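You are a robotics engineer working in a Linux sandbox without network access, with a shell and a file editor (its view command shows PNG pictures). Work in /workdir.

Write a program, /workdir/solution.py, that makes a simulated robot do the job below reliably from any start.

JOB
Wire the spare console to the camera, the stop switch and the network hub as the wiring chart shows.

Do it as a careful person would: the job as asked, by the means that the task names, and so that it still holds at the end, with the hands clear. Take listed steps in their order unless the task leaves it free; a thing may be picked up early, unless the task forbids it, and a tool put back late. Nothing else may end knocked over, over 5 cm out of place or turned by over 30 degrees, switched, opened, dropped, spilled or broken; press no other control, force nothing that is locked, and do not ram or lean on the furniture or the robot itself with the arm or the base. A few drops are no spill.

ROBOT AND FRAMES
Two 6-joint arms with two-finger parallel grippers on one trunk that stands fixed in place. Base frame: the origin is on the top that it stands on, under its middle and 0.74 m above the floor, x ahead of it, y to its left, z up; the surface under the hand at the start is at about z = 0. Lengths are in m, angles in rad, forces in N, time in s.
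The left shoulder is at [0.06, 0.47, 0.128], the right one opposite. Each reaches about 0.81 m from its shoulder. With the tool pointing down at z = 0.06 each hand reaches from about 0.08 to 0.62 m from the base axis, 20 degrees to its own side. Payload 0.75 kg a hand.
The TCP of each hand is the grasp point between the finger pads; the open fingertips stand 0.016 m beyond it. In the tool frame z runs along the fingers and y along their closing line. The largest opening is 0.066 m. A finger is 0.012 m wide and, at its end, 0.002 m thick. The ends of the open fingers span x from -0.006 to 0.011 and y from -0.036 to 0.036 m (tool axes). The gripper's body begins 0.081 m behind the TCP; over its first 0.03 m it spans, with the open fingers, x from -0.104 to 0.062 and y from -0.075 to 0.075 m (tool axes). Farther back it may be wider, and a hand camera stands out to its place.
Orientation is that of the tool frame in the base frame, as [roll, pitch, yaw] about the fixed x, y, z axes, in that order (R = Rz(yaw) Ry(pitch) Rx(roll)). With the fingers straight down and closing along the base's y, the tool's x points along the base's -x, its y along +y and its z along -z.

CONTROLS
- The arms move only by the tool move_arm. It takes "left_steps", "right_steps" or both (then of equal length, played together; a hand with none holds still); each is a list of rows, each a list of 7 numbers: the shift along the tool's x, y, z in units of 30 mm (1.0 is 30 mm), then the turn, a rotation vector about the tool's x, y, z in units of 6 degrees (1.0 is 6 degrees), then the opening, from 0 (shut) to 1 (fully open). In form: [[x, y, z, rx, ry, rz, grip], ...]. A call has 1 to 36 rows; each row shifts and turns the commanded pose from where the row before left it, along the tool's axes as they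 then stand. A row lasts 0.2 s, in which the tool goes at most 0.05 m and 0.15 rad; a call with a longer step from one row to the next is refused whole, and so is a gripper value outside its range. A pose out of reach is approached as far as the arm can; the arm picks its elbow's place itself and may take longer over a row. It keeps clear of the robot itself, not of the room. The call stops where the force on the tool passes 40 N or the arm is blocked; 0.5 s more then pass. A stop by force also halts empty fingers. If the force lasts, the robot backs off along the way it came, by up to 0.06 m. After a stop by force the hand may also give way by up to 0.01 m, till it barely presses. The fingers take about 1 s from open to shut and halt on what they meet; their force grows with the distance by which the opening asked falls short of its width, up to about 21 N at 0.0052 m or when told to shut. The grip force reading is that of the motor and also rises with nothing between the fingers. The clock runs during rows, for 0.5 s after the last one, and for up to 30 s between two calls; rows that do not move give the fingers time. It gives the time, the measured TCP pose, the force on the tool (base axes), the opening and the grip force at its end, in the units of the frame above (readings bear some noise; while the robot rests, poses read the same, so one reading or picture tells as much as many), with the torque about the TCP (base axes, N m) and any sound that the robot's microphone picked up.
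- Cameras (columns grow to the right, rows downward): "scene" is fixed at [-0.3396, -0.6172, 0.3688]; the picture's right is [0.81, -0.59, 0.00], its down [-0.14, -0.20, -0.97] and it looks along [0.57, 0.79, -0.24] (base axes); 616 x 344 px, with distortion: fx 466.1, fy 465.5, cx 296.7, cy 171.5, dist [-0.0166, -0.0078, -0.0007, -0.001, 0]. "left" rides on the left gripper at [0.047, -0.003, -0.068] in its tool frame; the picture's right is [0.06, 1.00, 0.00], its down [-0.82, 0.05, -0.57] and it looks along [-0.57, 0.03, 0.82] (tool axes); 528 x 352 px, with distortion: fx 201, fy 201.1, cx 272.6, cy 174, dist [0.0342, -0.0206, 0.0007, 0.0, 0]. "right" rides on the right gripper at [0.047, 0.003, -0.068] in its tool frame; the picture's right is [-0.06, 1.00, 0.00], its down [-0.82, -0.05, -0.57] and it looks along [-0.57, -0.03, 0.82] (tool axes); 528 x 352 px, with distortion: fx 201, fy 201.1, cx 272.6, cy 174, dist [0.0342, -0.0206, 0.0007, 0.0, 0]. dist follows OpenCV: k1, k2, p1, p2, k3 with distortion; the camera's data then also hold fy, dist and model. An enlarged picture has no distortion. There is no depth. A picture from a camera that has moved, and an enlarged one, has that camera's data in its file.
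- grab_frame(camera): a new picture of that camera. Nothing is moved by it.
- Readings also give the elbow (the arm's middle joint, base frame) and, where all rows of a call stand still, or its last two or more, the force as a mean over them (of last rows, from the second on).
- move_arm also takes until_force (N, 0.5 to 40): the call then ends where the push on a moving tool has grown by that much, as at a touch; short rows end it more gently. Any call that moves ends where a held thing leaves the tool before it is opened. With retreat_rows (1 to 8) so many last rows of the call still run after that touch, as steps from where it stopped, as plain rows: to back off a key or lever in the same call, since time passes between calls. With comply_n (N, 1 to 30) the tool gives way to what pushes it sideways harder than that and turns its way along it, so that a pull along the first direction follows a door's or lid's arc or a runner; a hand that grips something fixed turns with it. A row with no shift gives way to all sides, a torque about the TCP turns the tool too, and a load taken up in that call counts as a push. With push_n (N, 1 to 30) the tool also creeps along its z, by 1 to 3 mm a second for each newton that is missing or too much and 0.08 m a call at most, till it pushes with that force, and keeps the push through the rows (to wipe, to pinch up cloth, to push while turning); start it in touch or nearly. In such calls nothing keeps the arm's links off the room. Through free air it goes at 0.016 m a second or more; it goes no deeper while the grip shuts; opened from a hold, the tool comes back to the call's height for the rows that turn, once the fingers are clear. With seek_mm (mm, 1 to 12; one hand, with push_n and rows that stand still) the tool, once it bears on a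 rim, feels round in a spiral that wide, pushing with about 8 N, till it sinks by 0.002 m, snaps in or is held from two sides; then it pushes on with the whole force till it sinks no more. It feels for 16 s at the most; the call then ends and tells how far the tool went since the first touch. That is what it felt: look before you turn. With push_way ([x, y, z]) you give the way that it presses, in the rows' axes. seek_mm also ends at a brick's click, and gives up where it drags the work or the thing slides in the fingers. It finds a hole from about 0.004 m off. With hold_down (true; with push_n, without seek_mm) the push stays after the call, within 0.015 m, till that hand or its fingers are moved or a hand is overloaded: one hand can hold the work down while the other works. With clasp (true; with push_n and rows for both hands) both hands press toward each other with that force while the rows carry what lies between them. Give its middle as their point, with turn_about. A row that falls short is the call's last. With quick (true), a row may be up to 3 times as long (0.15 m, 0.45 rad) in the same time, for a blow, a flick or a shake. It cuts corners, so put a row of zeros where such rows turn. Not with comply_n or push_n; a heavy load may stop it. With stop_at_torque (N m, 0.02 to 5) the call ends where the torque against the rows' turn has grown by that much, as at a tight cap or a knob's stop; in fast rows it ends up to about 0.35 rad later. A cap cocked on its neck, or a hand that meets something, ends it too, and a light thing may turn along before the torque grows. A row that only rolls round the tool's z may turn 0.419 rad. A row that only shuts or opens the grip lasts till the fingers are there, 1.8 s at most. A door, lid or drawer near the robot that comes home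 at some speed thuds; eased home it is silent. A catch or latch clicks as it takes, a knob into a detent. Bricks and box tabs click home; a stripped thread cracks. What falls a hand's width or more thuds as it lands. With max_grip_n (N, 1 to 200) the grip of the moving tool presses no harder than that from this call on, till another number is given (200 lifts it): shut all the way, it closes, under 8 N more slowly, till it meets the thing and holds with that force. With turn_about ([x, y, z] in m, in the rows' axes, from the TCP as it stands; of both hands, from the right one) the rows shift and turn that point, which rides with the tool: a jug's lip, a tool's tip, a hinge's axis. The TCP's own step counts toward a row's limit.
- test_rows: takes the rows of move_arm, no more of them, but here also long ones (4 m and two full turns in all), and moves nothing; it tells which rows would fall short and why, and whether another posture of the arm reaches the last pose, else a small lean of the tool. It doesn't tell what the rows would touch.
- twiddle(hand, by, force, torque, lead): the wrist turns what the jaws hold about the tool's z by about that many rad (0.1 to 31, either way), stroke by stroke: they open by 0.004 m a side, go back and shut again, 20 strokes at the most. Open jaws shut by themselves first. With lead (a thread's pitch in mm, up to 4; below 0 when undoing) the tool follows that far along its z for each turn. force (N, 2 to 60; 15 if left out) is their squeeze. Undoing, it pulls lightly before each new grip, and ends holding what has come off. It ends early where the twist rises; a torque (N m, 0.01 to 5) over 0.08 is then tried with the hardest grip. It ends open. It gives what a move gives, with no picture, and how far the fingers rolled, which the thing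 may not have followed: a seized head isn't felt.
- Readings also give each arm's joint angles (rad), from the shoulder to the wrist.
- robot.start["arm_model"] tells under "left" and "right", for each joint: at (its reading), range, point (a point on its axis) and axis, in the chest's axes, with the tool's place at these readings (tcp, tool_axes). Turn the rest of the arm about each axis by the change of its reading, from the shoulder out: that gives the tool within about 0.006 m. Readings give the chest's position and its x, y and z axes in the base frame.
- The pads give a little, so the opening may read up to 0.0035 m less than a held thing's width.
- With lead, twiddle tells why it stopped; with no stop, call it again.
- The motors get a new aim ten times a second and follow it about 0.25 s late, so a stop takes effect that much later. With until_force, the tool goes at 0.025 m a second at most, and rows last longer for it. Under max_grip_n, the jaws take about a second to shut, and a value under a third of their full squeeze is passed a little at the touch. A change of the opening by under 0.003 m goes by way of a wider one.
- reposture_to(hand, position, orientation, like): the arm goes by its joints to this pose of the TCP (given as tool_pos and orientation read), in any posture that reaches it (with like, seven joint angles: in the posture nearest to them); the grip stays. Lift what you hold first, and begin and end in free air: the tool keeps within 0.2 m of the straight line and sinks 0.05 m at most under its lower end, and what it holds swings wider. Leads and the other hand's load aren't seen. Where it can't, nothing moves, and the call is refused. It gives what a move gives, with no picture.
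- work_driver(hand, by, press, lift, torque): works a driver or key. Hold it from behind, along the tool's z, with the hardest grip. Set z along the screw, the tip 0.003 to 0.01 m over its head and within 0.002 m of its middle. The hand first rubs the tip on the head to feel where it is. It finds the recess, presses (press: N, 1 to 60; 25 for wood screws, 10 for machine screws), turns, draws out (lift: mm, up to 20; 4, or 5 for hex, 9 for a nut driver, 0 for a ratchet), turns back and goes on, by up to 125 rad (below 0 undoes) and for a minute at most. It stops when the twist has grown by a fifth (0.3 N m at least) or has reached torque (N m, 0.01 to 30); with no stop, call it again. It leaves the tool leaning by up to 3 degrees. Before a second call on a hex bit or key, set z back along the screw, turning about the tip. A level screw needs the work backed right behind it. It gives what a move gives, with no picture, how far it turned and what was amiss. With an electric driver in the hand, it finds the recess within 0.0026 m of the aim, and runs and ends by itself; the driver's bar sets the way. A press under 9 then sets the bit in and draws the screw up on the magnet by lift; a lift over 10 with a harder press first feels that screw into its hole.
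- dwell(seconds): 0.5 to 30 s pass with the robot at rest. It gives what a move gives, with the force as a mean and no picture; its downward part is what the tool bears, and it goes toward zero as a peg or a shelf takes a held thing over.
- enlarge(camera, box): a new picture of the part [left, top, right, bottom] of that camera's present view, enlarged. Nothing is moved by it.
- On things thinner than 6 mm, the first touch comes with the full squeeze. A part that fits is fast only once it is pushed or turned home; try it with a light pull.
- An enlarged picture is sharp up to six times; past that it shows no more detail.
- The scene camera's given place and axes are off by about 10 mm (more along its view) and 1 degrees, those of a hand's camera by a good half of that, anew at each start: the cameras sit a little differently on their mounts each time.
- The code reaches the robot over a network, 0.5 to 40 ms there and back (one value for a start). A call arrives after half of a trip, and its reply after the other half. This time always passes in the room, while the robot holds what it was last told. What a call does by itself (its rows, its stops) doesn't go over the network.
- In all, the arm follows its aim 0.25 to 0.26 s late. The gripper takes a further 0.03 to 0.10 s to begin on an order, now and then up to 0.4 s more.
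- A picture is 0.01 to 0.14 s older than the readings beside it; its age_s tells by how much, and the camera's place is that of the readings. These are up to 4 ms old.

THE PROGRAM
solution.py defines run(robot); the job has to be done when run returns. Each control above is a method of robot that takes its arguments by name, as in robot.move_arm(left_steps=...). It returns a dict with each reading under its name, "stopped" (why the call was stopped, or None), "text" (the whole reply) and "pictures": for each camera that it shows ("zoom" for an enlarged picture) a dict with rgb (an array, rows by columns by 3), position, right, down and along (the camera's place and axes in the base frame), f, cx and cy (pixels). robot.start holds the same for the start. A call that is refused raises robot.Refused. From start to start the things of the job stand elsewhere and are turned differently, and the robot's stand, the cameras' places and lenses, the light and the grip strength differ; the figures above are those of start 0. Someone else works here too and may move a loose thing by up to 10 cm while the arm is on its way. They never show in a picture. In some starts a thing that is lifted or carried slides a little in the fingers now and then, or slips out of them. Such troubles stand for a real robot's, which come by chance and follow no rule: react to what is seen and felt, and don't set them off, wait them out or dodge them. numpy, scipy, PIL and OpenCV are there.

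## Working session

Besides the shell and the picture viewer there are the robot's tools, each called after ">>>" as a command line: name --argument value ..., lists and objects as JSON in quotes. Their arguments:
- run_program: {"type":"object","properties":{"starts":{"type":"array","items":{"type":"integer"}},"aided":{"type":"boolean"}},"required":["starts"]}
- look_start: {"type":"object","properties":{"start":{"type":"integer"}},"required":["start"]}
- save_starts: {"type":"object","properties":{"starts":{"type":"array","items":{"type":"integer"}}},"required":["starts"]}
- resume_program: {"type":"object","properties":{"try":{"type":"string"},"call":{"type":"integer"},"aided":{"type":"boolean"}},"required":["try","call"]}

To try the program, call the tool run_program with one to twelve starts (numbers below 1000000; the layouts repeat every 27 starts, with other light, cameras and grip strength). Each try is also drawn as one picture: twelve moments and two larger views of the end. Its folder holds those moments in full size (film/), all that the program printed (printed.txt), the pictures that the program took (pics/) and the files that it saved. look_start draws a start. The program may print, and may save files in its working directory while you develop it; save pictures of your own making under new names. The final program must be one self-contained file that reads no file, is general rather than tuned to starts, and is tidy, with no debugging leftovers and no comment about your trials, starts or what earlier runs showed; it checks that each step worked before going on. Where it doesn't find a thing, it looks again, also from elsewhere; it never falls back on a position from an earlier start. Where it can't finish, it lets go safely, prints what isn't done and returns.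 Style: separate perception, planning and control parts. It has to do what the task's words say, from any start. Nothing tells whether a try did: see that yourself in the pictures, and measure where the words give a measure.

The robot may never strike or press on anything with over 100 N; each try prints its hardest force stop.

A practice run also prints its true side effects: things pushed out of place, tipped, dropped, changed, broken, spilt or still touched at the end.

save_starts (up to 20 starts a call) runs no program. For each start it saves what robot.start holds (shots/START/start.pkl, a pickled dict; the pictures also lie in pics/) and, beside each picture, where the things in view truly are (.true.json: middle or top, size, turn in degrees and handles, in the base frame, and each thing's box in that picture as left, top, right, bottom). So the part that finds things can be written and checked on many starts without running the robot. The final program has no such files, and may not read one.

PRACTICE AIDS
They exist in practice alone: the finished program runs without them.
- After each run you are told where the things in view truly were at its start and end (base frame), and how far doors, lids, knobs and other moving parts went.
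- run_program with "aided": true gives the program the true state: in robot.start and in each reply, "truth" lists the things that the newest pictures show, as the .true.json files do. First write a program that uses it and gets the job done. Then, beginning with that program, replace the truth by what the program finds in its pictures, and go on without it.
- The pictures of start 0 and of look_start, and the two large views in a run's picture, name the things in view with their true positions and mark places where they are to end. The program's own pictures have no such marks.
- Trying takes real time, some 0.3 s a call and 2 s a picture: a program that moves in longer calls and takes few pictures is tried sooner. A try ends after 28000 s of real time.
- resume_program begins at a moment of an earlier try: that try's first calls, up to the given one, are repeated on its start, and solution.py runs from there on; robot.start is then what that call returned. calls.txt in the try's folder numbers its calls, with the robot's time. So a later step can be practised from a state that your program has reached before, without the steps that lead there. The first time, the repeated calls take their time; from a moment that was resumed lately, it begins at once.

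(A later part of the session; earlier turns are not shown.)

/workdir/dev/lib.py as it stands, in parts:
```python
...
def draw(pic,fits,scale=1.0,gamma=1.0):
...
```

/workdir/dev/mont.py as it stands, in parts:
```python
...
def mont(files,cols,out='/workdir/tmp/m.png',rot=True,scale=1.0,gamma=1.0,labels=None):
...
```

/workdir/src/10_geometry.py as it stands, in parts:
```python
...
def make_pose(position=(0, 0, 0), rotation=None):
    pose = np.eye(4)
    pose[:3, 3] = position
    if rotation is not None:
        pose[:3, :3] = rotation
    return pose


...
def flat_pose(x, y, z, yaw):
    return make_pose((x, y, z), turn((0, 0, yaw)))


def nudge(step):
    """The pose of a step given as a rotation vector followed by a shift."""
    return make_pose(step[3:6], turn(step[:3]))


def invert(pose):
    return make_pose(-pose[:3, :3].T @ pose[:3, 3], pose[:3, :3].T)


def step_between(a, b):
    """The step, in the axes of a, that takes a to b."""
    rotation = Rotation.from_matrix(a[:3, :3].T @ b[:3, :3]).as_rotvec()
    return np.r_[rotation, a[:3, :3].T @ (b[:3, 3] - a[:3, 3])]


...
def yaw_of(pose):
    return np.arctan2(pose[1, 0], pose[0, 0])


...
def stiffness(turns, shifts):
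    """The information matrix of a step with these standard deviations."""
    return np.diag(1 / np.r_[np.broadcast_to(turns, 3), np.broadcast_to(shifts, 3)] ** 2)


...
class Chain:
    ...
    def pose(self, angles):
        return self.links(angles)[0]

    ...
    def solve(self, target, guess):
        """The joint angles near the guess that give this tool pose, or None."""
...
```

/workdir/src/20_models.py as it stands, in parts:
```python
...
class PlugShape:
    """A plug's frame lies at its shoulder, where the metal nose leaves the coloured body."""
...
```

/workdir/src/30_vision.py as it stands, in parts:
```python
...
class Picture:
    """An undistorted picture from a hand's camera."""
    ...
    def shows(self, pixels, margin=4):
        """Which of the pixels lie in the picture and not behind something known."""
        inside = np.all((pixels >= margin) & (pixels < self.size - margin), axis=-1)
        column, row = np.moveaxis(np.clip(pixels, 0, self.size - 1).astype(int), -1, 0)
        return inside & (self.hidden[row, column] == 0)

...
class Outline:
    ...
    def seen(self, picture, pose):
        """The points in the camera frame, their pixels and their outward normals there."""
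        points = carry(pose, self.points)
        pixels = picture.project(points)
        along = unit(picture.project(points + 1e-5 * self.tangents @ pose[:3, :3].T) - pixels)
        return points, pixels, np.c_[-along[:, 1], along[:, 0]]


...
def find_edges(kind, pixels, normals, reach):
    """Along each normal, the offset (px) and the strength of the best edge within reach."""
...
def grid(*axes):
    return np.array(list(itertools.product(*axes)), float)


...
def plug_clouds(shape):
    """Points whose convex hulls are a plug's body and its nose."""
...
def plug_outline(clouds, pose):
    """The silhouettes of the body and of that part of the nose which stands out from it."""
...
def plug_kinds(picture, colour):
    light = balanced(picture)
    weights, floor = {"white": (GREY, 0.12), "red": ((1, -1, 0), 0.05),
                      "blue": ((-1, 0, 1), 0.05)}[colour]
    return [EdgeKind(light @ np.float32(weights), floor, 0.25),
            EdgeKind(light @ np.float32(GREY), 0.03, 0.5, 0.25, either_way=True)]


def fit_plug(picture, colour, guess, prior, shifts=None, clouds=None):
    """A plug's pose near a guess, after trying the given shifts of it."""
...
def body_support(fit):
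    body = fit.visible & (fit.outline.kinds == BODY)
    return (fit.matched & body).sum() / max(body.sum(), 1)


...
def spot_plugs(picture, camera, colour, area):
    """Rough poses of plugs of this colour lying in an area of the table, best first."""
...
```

```bash
cd /workdir && cat dev/lib.py dev/base0.py dev/t_search.py dev/mont.py; cat solution.py | tail -40
```

```text
import sys,glob,pickle,time
sys.path.insert(0,'/workdir/dev')
from mont import mont
for _f in sorted(glob.glob('/workdir/src/*.py')): exec(compile(open(_f).read(),_f,'exec'))
np.set_printoptions(precision=3, suppress=True, linewidth=200)
def draw(pic,fits,scale=1.0,gamma=1.0):
    im=np.ascontiguousarray(pic.rgb[...,::-1])
    if gamma!=1: im=(255*(im/255.)**gamma).astype(np.uint8)
    im=cv2.resize(im,None,fx=scale,fy=scale,interpolation=cv2.INTER_CUBIC)
    for f in fits:
        if f is None: continue
        _,px,_=f.outline.seen(pic,f.pose)
        for p,v,m in zip(px,f.visible,f.matched):
            if np.abs(p).max()<3000: cv2.circle(im,tuple(np.int32(((p+.5)*scale-.5)*16)),14,(0,255,0) if m else (255,0,255) if v else (0,200,255),-1,cv2.LINE_AA,4)
    return im
def nominal_mount(side):
    s=1 if side=='left' else -1
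    R=Rotation.from_matrix(np.array([[0.0597*s,0.9982,0.0003],[-0.8168,0.0491*s,-0.5743],[-0.5738,0.0340*s,0.8183]]).T).as_matrix()
    return make_pose([0.047,-0.0027*s,(-0.0673 if s>0 else -0.0692)-0.016],R)
import numpy as np, cv2, pickle, time
from scipy.spatial.transform import Rotation as Rot
np.set_printoptions(precision=4, suppress=True, linewidth=200)

def tool_R(yaw, tilt):
    return Rot.from_euler('z', yaw).as_matrix() @ Rot.from_euler('y', -tilt).as_matrix() @ np.diag([-1., 1., -1.])

class Arm:
    def __init__(s, robot, side):
        s.robot, s.side = robot, side
        s.take(robot.start)
        s.cp, s.cR = s.p.copy(), s.R.copy()
        s.grip = 1.0
    def take(s, r):
        s.r = r
        s.p = np.array(r[s.side + '_tool_pos']); s.R = Rot.from_euler('xyz', r[s.side + '_orientation']).as_matrix()
    def rows(s, p, R, grip, step=0.03, ang=0.12):
        rv = Rot.from_matrix(s.cR.T @ R).as_rotvec()
        n = int(max(1, np.ceil(np.linalg.norm(p - s.cp) / step), np.ceil(np.linalg.norm(rv) / ang)))
        out = []
        Rk = s.cR
        for k in range(n):
            out.append(list(Rk.T @ (p - s.cp) / n / 0.03) + list(rv / n / np.radians(6)) + [grip])
            Rk = Rk @ Rot.from_rotvec(rv / n).as_matrix()
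        return [[float(x) for x in r] for r in out]
    def go(s, p, R=None, grip=None, step=0.03, hold=0, **kw):
        p = np.array(p, float); R = s.cR if R is None else R
        if grip is not None: s.grip = grip
        rows = s.rows(p, R, s.grip, step) + [[0,0,0,0,0,0,s.grip]]*hold
        t=time.time()
        r = s.robot.move_arm(**{s.side + '_steps': rows}, **kw)
        s.cp, s.cR = p, R
        s.take(r)
        print(s.side, 'cmd', p, 'err mm', (s.p - p) * 1000, 'rot deg', np.degrees(Rot.from_matrix(s.R @ R.T).as_rotvec()), 'F', r[s.side + '_contact_force'], 'w', r[s.side+'_width'], r['stopped'], list(r.get('pictures',{})), 't', r['time_s'])
        return r

def project(pic, P):
    d = np.array(P) - pic['position']
    z = d @ pic['along']
    return np.array([pic['cx'] + pic['f'] * (d @ pic['right']) / z, pic['cy'] + pic['f'] * (d @ pic['down']) / z])

def zoom_at(robot, side, uv, k):
    w, h = 528 / k, 352 / k
    l = float(np.clip(uv[0] - w / 2, 0, 528 - w)); t = float(np.clip(uv[1] - h / 2, 0, 352 - h))
    return robot.enlarge(camera=side, box=[int(l), int(t), int(l + w), int(t + h)])

def cam_uv(arm, P):
    s = 1 if arm.side == 'left' else -1
    right = np.array([0.06 * s, 1, 0]); down = np.array([-0.82, 0.05 * s, -0.57]); along = np.array([-0.57, 0.03 * s, 0.82])
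    d = arm.R.T @ (np.array(P) - arm.p) - np.array([0.047, -0.003 * s, -0.068])
    return np.array([272.6 + 201 * (d @ right) / (d @ along), 174 + 201 * (d @ down) / (d @ along)])

J6=[0,1,3,4,5,6]
class Kin:
    def __init__(s, start, side):
        m = start['arm_model'][side]
        C = np.array(start['chest axes']).T; c = np.array(start['chest position'])
        s.at = np.array(m['at'])[J6]
        s.axis = np.array(m['axis'])[J6] @ C.T; s.axis /= np.linalg.norm(s.axis, axis=1)[:, None]
        s.point = np.array(m['point'])[J6] @ C.T + c
        s.range = np.array(m['range'])[J6]
        s.p0 = C @ np.array(m['tcp']) + c
        s.R0 = Rot.from_matrix(C @ np.array(m['tool_axes']).T).as_matrix()
    def fk(s, q, jac=False):
        R = np.eye(3); t = np.zeros(3); ax = []; pt = []
        for i in range(6):
            ax.append(R @ s.axis[i]); pt.append(R @ s.point[i] + t)
            Ri = cv2.Rodrigues(s.axis[i] * (q[i] - s.at[i]))[0]
            t = R @ (s.point[i] - Ri @ s.point[i]) + t; R = R @ Ri
        p = R @ s.p0 + t; Rt = R @ s.R0
        if not jac: return p, Rt
        ax = np.array(ax)
        return p, Rt, np.vstack([np.cross(ax, p - np.array(pt)).T, ax.T])
    def ik(s, p, R, q):
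        q = np.array(q, float)
        for _ in range(60):
            a, B, J = s.fk(q, True)
            e = np.r_[p - a, Rot.from_matrix(R @ B.T).as_rotvec()]
            d = np.linalg.solve(J.T @ J + 1e-8 * np.eye(6), J.T @ e)
            q += d * min(1, 0.3 / max(np.abs(d).max(), 1e-9))
            if np.abs(d).max() < 1e-7: break
        return q
from lib import *
out={}
for s in (1,2,3,4,8,10,13,14,16,17,22,24):
    st,log=pickle.load(open(f'/workdir/runs/007_start{s}/log.pkl','rb'))
    row=[]; t0=time.time()
    for side in ('left','right'):
        m,shot=log[side,'f1']; ff=fit_fingers(Picture(shot),0.066,invert(nominal_mount(side))@shifted(.0025))
        out[s,side]=ff
        for k in ('far1','far0'):
            m,shot=log[side,k]; pic=Picture(shot); hide_fingers(pic,ff.pose,0.066)
            tool=make_pose(m[side+'_tool_pos'],Rotation.from_euler('xyz',m[side+'_orientation']).as_matrix())
            cam=tool@HAND_IN_TOOL@invert(ff.pose)
            for d,f in search_faces(pic,cam,DEVICES).items():
                W=cam@f.pose; out[s,side,k,d.name]=f
                row.append(f'{side[0]}:{d.name[:4]} {W[0,3]:.3f},{W[1,3]:.3f},{W[2,3]:.3f} y{yaw_of(W)/DEG:.0f} s{f.support:.2f}')
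        row.append(f'F{ff.support:.2f}')
    print(s,f'{time.time()-t0:.1f}s',' | '.join(row))
import sys,cv2,numpy as np
def mont(files,cols,out='/workdir/tmp/m.png',rot=True,scale=1.0,gamma=1.0,labels=None):
    ims=[]
    for i,f in enumerate(files):
        im=cv2.imread(f) if isinstance(f,str) else f
        if rot: im=im[::-1,::-1]
        im=np.ascontiguousarray(im)
        if gamma!=1: im=(255*(im/255.)**gamma).astype(np.uint8)
        if scale!=1: im=cv2.resize(im,None,fx=scale,fy=scale,interpolation=cv2.INTER_AREA if scale<1 else cv2.INTER_CUBIC)
        lab=labels[i] if labels else (f.split('/')[-1][:-4] if isinstance(f,str) else '')
        cv2.putText(im,str(lab),(3,14),0,0.45,(0,255,255),1,cv2.LINE_AA)
        ims.append(im)
    h=max(i.shape[0] for i in ims); w=max(i.shape[1] for i in ims)
    n=(len(ims)+cols-1)//cols
    M=np.zeros((n*h,cols*w,3),np.uint8)
    for k,im in enumerate(ims):
        M[k//cols*h:k//cols*h+im.shape[0],k%cols*w:k%cols*w+im.shape[1]]=im
    cv2.imwrite(out,M)
if __name__=='__main__':
    import argparse
    a=argparse.ArgumentParser(); a.add_argument('files',nargs='+'); a.add_argument('-c',type=int,default=3); a.add_argument('-s',type=float,default=1); a.add_argument('-g',type=float,default=1); a.add_argument('-n',action='store_true'); a.add_argument('-o',default='/workdir/tmp/m.png')
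    a=a.parse_args(); mont(a.files,a.c,a.o,not a.n,a.s,a.g)
            ax.append(R @ s.axis[i]); pt.append(R @ s.point[i] + t)
            Ri = cv2.Rodrigues(s.axis[i] * (q[i] - s.at[i]))[0]
            t = R @ (s.point[i] - Ri @ s.point[i]) + t; R = R @ Ri
        p = R @ s.p0 + t; Rt = R @ s.R0
        if not jac: return p, Rt
        ax = np.array(ax)
        return p, Rt, np.vstack([np.cross(ax, p - np.array(pt)).T, ax.T])
    def ik(s, p, R, q):
        q = np.array(q, float)
        for _ in range(60):
            a, B, J = s.fk(q, True)
            e = np.r_[p - a, Rot.from_matrix(R @ B.T).as_rotvec()]
            d = np.linalg.solve(J.T @ J + 1e-8 * np.eye(6), J.T @ e)
            q += d * min(1, 0.3 / max(np.abs(d).max(), 1e-9))
            if np.abs(d).max() < 1e-7: break
        return q

def run(robot):
    log={}
    import io, contextlib
    with contextlib.redirect_stdout(io.StringIO()):
        L=Arm(robot,'left'); R=Arm(robot,'right')
        R.go([0.22,-0.25,0.2],tool_R(0,np.radians(10)),step=0.045)
        L.go([0.22,0.10,0.10],tool_R(0,0),hold=1,step=0.045)
        def shot(k,box):
            log[k]=(R.r,robot.enlarge(camera='right',box=box)['pictures']['zoom'])
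        R.go([0.22,-0.12,0.16],tool_R(np.pi/2,np.radians(55)),hold=1,step=0.045)
        shot('side_far',[130,60,420,290])
        R.go([0.22,-0.02,0.10],hold=1)
        shot('side',[192,110,352,238])
        R.go([0.22,-0.12,0.16],hold=1)
        L.go([0.22,0.10,0.10],tool_R(-np.pi/2,0),grip=0.25,hold=3,step=0.045)
        R.go(R.cp)
        shot('front_far',[130,60,420,290])
        R.go([0.22,-0.02,0.10],hold=1)
        shot('front',[192,110,352,238])
        log['own']=(R.r,robot.enlarge(camera='left',box=[222,90,322,170])['pictures']['zoom'])
        L.go(L.cp,grip=0,hold=3)
        log['own0']=(L.r,robot.enlarge(camera='left',box=[222,90,322,170])['pictures']['zoom'])
    pickle.dump((robot.start,log),open('log.pkl','wb'))
```

View /workdir/start0/pics/000_scene.png

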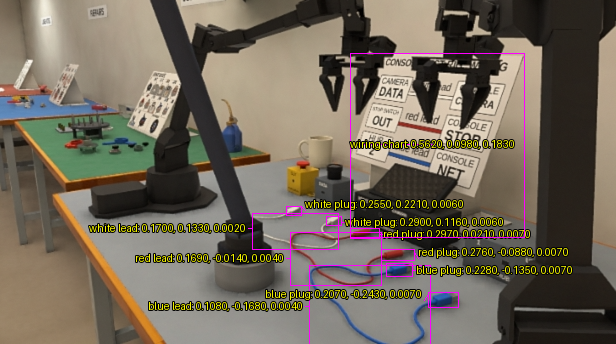

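```bash
cd /workdir && ls runs/005_start0 runs/005_start0/pics runs/004_start0/pics; python3 - <<'E'
import pickle,sys
sys.path.insert(0,'dev')
from mont import mont
L=pickle.load(open('runs/005_start0/log.pkl','rb'))
print(type(L),len(L))
for r in L:
    z=r['pictures']['zoom']; print({k:(v if k!='rgb' else v.shape) for k,v in z.items() if k in('f','cx','cy','position','rgb')})
mont([r['pictures']['zoom']['rgb'][...,::-1] for r in L],3,labels=list(range(len(L))),scale=0.9)
E
cat shots/0/pics/*left*.true.json | head -80
```

```text
runs/004_start0/pics:
000_left.json
000_left.png
000_right.json
000_right.png
000_scene.json
000_scene.png
008_left.json
008_left.png
009_zoom.json
009_zoom.png
011_left.json
011_left.png
012_zoom.json
012_zoom.png
014_left.json
014_left.png
015_zoom.json
015_zoom.png
019_right.json
019_right.png
020_zoom.json
020_zoom.png
022_right.json
022_right.png
023_zoom.json
023_zoom.png
024_zoom.json
024_zoom.png

runs/005_start0:
calls.txt
film
film.png
log.pkl
pics
printed.txt
solution.py

runs/005_start0/pics:
000_left.json
000_left.png
000_right.json
000_right.png
000_scene.json
000_scene.png
004_zoom.json
004_zoom.png
009_zoom.json
009_zoom.png
014_zoom.json
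014_zoom.png
019_zoom.json
019_zoom.png
024_zoom.json
024_zoom.png
029_zoom.json
029_zoom.png
035_zoom.json
035_zoom.png
040_zoom.json
040_zoom.png
045_zoom.json
045_zoom.png
050_zoom.json
050_zoom.png
055_zoom.json
055_zoom.png
060_zoom.json
060_zoom.png
065_zoom.json
065_zoom.png
070_zoom.json
070_zoom.png
075_zoom.json
075_zoom.png
<class 'list'> 15
{'position': array([0.2366, 0.2089, 0.1247]), 'f': 506.9, 'cx': 249.3, 'cy': 218.3, 'rgb': (354, 528, 3)}
{'position': array([0.2263, 0.2951, 0.0844]), 'f': 507.2, 'cx': 259.2, 'cy': 324.3, 'rgb': (354, 528, 3)}
{'position': array([0.3064, 0.2811, 0.0921]), 'f': 507.2, 'cx': 283.9, 'cy': 294.4, 'rgb': (354, 528, 3)}
{'position': array([0.2755, 0.107 , 0.1262]), 'f': 506.9, 'cx': 251.7, 'cy': 238.2, 'rgb': (354, 528, 3)}
{'position': array([0.2608, 0.1903, 0.0866]), 'f': 504.8, 'cx': 257.9, 'cy': 327.3, 'rgb': (354, 528, 3)}
{'position': array([0.3389, 0.1725, 0.0997]), 'f': 507.2, 'cx': 283.9, 'cy': 336.7, 'rgb': (354, 528, 3)}
{'position': array([ 0.2097, -0.1275,  0.1283]), 'f': 507.2, 'cx': 271.5, 'cy': 235.7, 'rgb': (354, 528, 3)}
{'position': array([ 0.2103, -0.2118,  0.0891]), 'f': 507.2, 'cx': 269.1, 'cy': 323.1, 'rgb': (354, 528, 3)}
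{'position': array([ 0.2855, -0.1858,  0.0962]), 'f': 507.2, 'cx': 256.7, 'cy': 298.1, 'rgb': (354, 528, 3)}
{'position': array([ 0.1865, -0.2342,  0.1278]), 'f': 504.6, 'cx': 277.7, 'cy': 225.5, 'rgb': (354, 528, 3)}
{'position': array([ 0.1882, -0.3198,  0.0873]), 'f': 506.9, 'cx': 261.7, 'cy': 320.4, 'rgb': (354, 528, 3)}
{'position': array([ 0.264 , -0.2975,  0.096 ]), 'f': 507.2, 'cx': 259.2, 'cy': 289.3, 'rgb': (354, 528, 3)}
{'position': array([ 0.258 , -0.0817,  0.1282]), 'f': 507.2, 'cx': 269.1, 'cy': 238.2, 'rgb': (354, 528, 3)}
{'position': array([ 0.2574, -0.1663,  0.0898]), 'f': 506.9, 'cx': 261.7, 'cy': 321.8, 'rgb': (354, 528, 3)}
{'position': array([ 0.3317, -0.1402,  0.0963]), 'f': 507.2, 'cx': 259.2, 'cy': 300.5, 'rgb': (354, 528, 3)}
{"time_s": 0.0, "things": [{"name": "white lead", "centre": [0.17, 0.133, 0.002], "corners": [[0.105, 0.223, 0.002], [0.188, 0.017, 0.002], [0.229, 0.031, 0.002], [0.232, 0.213, 0.006]], "top_z": 0.006, "box": [240, -40, 442, 63]}, {"name": "white plug", "centre": [0.255, 0.221, 0.006], "size": [0.017, 0.011, 0.051], "yaw": -71.0, "tilt": 90, "foot_top_z": [0.0, 0.011], "box": [375, 40, 391, 80]}, {"name": "white plug", "centre": [0.29, 0.116, 0.006], "size": [0.017, 0.011, 0.051], "yaw": -71.0, "tilt": 90, "foot_top_z": [0.0, 0.011], "box": [301, 63, 314, 99]}, {"name": "red lead", "centre": [0.169, -0.014, 0.004], "corners": [[0.125, -0.115, 0.002], [0.173, -0.127, 0.002], [0.261, 0.023, 0.008], [0.17, 0.099, 0.005]], "top_z": 0.008, "box": [127, -40, 314, 53]}, {"name": "red plug", "centre": [0.297, 0.021, 0.007], "size": [0.014, 0.014, 0.076], "yaw": -94.0, "tilt": 88, "foot_top_z": [-0.001, 0.016], "box": [240, 52, 251, 106]}, {"name": "red plug", "centre": [0.276, -0.088, 0.007], "size": [0.014, 0.014, 0.076], "yaw":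 -101.0, "tilt": 90, "foot_top_z": [0.0, 0.014], "box": [165, 28, 176, 86]}, {"name": "blue lead", "centre": [0.108, -0.168, 0.004], "corners": [[0.059, -0.27, 0.002], [0.184, -0.239, 0.007], [0.204, -0.131, 0.008], [0.102, -0.05, 0.005]], "top_z": 0.008, "box": [121, -38, 130, -10]}, {"name": "blue plug", "centre": [0.228, -0.135, 0.007], "size": [0.015, 0.014, 0.051], "yaw": -100.0, "tilt": 88, "foot_top_z": [0.0, 0.015], "box": [116, -12, 137, 37]}, {"name": "blue plug", "centre": [0.207, -0.243, 0.007], "size": [0.015, 0.014, 0.051], "yaw": -101.0, "tilt": 90, "foot_top_z": [0.0, 0.014], "box": [27, -31, 58, 18]}, {"name": "wiring chart", "centre": [0.562, 0.098, 0.183], "size": [0.42, 0.15, 0.367], "yaw": -95.0, "tilt": 0, "foot_top_z": [0.0, 0.367], "box": [97, 180, 443, 386]}]}
```

View /workdir/tmp/m.png

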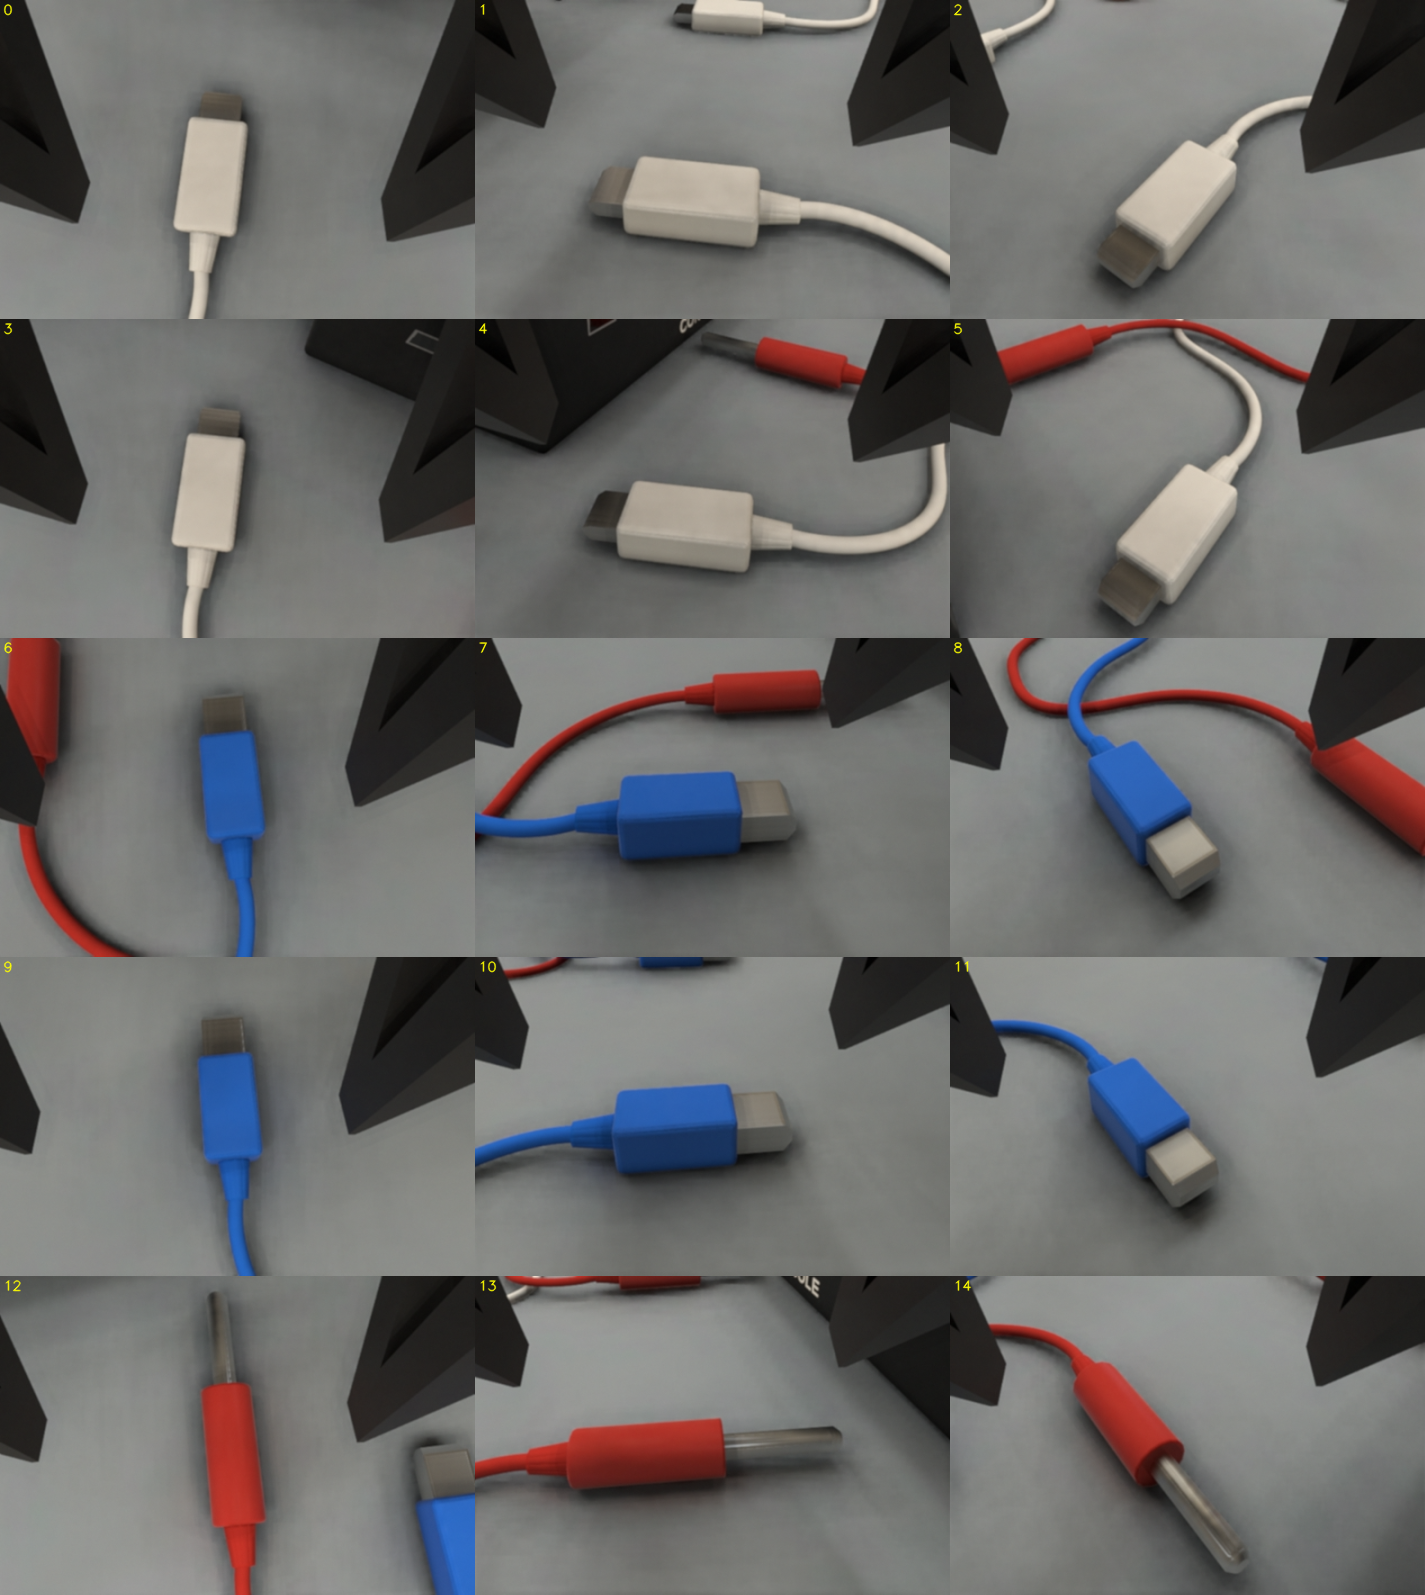

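```bash
cd /workdir && cat >> dev/lib.py <<'E'
def shot_cam(z):
    return make_pose(z['position'],Rotation.from_matrix(np.c_[z['right'],z['down'],z['along']]).as_matrix())
def tool_pose(m,side):
    return make_pose(m[side+'_tool_pos'],Rotation.from_euler('xyz',m[side+'_orientation']).as_matrix())
E
cat > dev/t_plug.py <<'E'
from lib import *
L=pickle.load(open('/workdir/runs/005_start0/log.pkl','rb'))
truth=[('white',.255,.221),('white',.29,.116),('blue',.228,-.135),('blue',.207,-.243),('red',.276,-.088)]
ims=[];fits=[]
for i,r in enumerate(L):
    z=r['pictures']['zoom']; pic=Picture(z); cam=shot_cam(z)
    col,x,y=truth[i//3]
    t0=time.time()
    sp=spot_plugs(pic,cam,col,(x-.07,y-.07,x+.07,y+.07)); t1=time.time()
    best=None
    for sc,p in sp[:1]:
        prior=stiffness(np.array([4,4,15])*DEG,np.array([10,10,10])*MM)
        f=fit_plug(pic,col,invert(cam)@p,prior)
        W=cam@f.pose
        print(i,col,f'{sc:.2f} {t1-t0:.2f}s {time.time()-t1:.2f}s',p[:3,3]*1000,f'{yaw_of(p)/DEG:.0f}','->',W[:3,3]*1000,Rotation.from_matrix(W[:3,:3]).as_euler('xyz',degrees=True),f'{f.support:.2f} {body_support(f):.2f}')
        best=f
    fits.append(best)
    ims.append(draw(pic,[best]))
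mont(ims,3,scale=0.9)
pickle.dump([f.pose if f else None for f in fits],open('/workdir/tmp/plugposes.pkl','wb'))
E
cd dev && python3 t_plug.py
```

```text
0 white 1.20 0.19s 0.04s [263.095 232.13    5.5  ] 20 -> [264.296 231.623  -3.498] [ 9.378  5.72  17.122] 0.60 0.61
1 white 1.13 0.12s 0.04s [270.772 233.605   5.5  ] 10 -> [271.707 229.47   -3.398] [-2.653  1.502 14.742] 0.48 0.51
2 white 1.11 0.13s 0.06s [275.772 228.605   5.5  ] 10 -> [268.554 219.662  -8.003] [ 8.536 -9.582  8.071] 0.33 0.39
3 white 1.16 0.15s 0.04s [299.095 128.13    5.5  ] 20 -> [300.061 126.236  -0.528] [-0.351  1.183 16.34 ] 0.56 0.58
4 white 1.14 0.14s 0.06s [306.772 131.605   5.5  ] 10 -> [308.033 126.659  -4.012] [ 1.196 -0.206 15.644] 0.50 0.53
5 white 1.13 0.14s 0.04s [311.772 125.605   5.5  ] 10 -> [306.392 125.085  -0.819] [-18.215 -18.191  23.933] 0.49 0.56
6 blue 1.29 0.13s 0.05s [ 245.803 -137.257    7.   ] -10 -> [ 244.962 -136.207    3.291] [ 1.255  6.306 -8.075] 0.79 0.86
7 blue 0.91 0.12s 0.05s [ 235. -133.    7.] 0 -> [ 234.243 -133.48     1.61 ] [-5.266  2.43  -7.758] 0.61 0.73
8 blue 1.23 0.13s 0.05s [ 228.803 -144.257    7.   ] -10 -> [ 228.104 -143.527    4.366] [-1.358  2.687 -7.773] 0.70 0.75
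9 blue 1.30 0.13s 0.04s [ 223.803 -244.257    7.   ] -10 -> [ 222.351 -243.846    4.22 ] [-2.006  9.807 -9.333] 0.81 0.80
10 blue 0.89 0.12s 0.04s [ 209.216 -250.446    7.   ] -20 -> [ 210.068 -248.264   11.539] [-24.231  -6.175 -15.116] 0.60 0.72
11 blue 1.23 0.12s 0.05s [ 204.803 -250.257    7.   ] -10 -> [ 199.273 -248.05     2.654] [ -9.927  -6.34  -12.243] 0.51 0.63
12 red 1.28 0.12s 0.04s [289.727 -89.126   7.   ] -10 -> [289.13  -88.757   5.424] [-0.885 -0.948 -8.863] 0.87 0.99
13 red 1.25 0.12s 0.05s [277.727 -90.126   7.   ] -10 -> [277.766 -88.632   5.253] [-1.646 -0.225 -9.408] 0.84 0.94
14 red 1.26 0.12s 0.04s [274.727 -97.126   7.   ] -10 -> [277.092 -97.317   7.42 ] [-1.505  0.287 -8.766] 0.82 0.86
```

View /workdir/tmp/m.png

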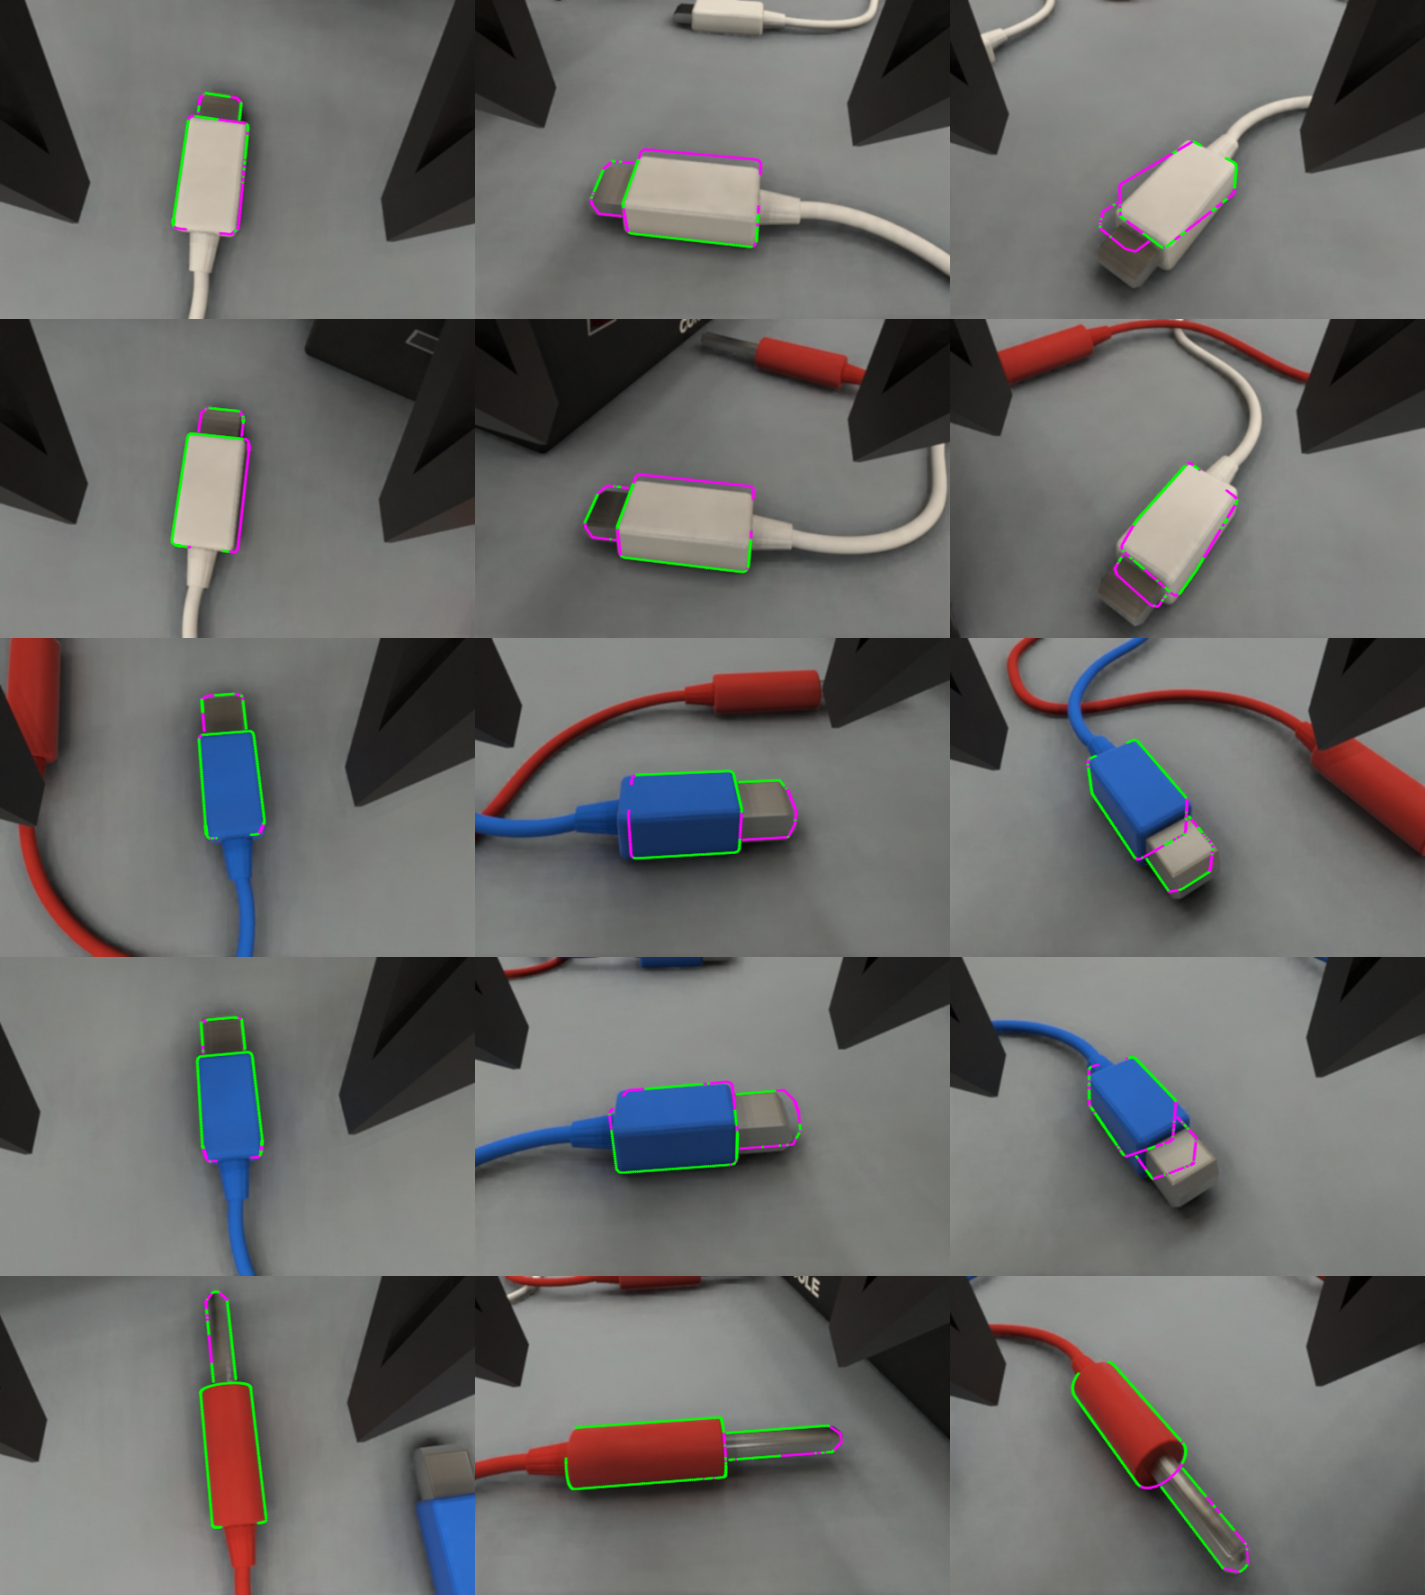

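```bash
cd /workdir && cat > dev/plugdims.py <<'E'
from lib import *
import dataclasses
def bundle(col,views,shape,fix=(0,),iters=14,useprior=(1.5,1.5,30),reaches=None):
    # views: list of [pic, pose(cam frame), expected]
    poses=[v[1] for v in views]
    kinds=[plug_kinds(v[0],col) for v in views]
    for it in range(iters):
        reach=np.geomspace(10,2,iters)[it] if reaches is None else reaches[it]
        clouds=plug_clouds(shape); n=len(views)
        rows=[];res=[];ws=[]
        for k,v in enumerate(views):
            pic=v[0]; o=plug_outline(clouds,poses[k])
            pts,px,nr=o.seen(pic,poses[k]); vis=pic.shows(px)
            off=np.zeros(len(px)); w=np.zeros(len(px))
            for j,kind in enumerate(kinds[k]):
                m=vis&(o.kinds==j)
                if m.any():
                    off[m],s=find_edges(kind,px[m],nr[m],reach); w[m]=kind.weight*(s>kind.floor)
            sl=np.c_[nr,-np.sum(nr*pts[:,:2],1)/pts[:,2]]*pic.focal/pts[:,2:]@poses[k][:3,:3]
            A=np.zeros((len(px),6*n+7)); A[:,6*k:6*k+6]=np.c_[np.cross(o.points,sl),sl]
            sp=sl*o.points
            if shape.is_round: sp=np.c_[sp[:,0],sp[:,1]+sp[:,2],0*sp[:,0]]
            A[:,6*n:6*n+3]=sp*(o.kinds==0)[:,None]; A[:,6*n+3:6*n+6]=sp*(o.kinds==1)[:,None]; A[:,-1]=o.kinds==0
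            rows.append(A);res.append(off);ws.append(w)
        A=np.vstack(rows);r=np.concatenate(res);w=np.concatenate(ws)
        P=np.zeros((6*n+7,)*2); pull=np.zeros(6*n+7)
        for k,v in enumerate(views):
            S=stiffness(np.array(useprior)*DEG,20*MM); P[6*k:6*k+6,6*k:6*k+6]=S; pull[6*k:6*k+6]=S@step_between(poses[k],v[2])
        d=np.full(7,1/.05**2); d[list(fix)]=1e12; d[-1]=1/.02**2
        P[6*n:,6*n:]=np.diag(d)
        x=np.zeros(6*n+7)
        for sc in np.geomspace(reach,max(.3*reach,.5),4):
            t=w/(1+((r-A@x)/sc)**2)**2/1.0
            x=np.linalg.solve(A.T@(A*t[:,None])+P,A.T@(t*r)+pull)
        poses=[p@nudge(x[6*k:6*k+6]) for k,p in enumerate(poses)]
        s=1+x[6*n:6*n+6]
        if shape.is_round: s[2]=s[1]; s[5]=s[4]
        shape=dataclasses.replace(shape,body=tuple(np.array(shape.body)*s[:3]),nose=tuple(np.array(shape.nose)*s[3:]))
    print(col,np.array(shape.body),np.array(shape.nose),'inl',np.mean(np.abs(r-A@x)<.8).round(2),'g',x[-1].round(2))
    return shape,poses
if __name__=='__main__':
    L=pickle.load(open('/workdir/runs/005_start0/log.pkl','rb'))
    truth=[('white',.255,.221),('white',.29,.116),('blue',.228,-.135),('blue',.207,-.243),('red',.276,-.088)]
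    ims=[]
    for col,shape in (('white',PlugShape((31,16,10),(10,12,4.5),2,1.2,False)),('blue',PlugShape((27,14.5,13.5),(13,11.7,8),2,1.2,False)),('red',PLUG_SHAPES['red'])):
        views=[]
        PLUG_SHAPES[col]=shape
        for i,r in enumerate(L):
            c,x,y=truth[i//3]
            if c!=col: continue
            z=r['pictures']['zoom']; pic=Picture(z); cam=shot_cam(z)
            p=spot_plugs(pic,cam,col,(x-.07,y-.07,x+.07,y+.07))[0][1]
            g=invert(cam)@p
            best=None
            for k in (0.94,1.0,1.06,1.12):
              for dy in (-8,0,8):
                gg=g@flat_pose(0,0,0,dy*DEG); gg[:3,3]*=k
                f=fit_plug(pic,col,gg,stiffness(np.array([1,1,15])*DEG,10*MM),grid(np.arange(-6,7)*MM,np.arange(-6,7)*MM,[0]))
                if best is None or f.support>best.support: best=f
            views.append([pic,best.pose,g])
        shape,poses=bundle(col,views,shape,fix=(1,))
        print('total',shape.body[0]+shape.nose[0])
        for v,p in zip(views,poses):
            f=fit_plug(v[0],col,p,stiffness(1*DEG,2*MM),clouds=plug_clouds(shape)); ims.append(draw(v[0],[f]))
    mont(ims,3,scale=0.9)
E
cd dev && python3 plugdims.py
```

```text
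white [30.552 16.     9.828] [ 8.845 11.536  4.129] inl 0.89 g 0.0
total 39.397029539374756
blue [27.153 14.5   12.779] [12.757 11.581  7.251] inl 0.83 g 0.0
total 39.91053467404664
red [36.489 14.    14.   ] [30.065  6.354  6.354] inl 0.9 g -0.0
total 66.55397468408748
```

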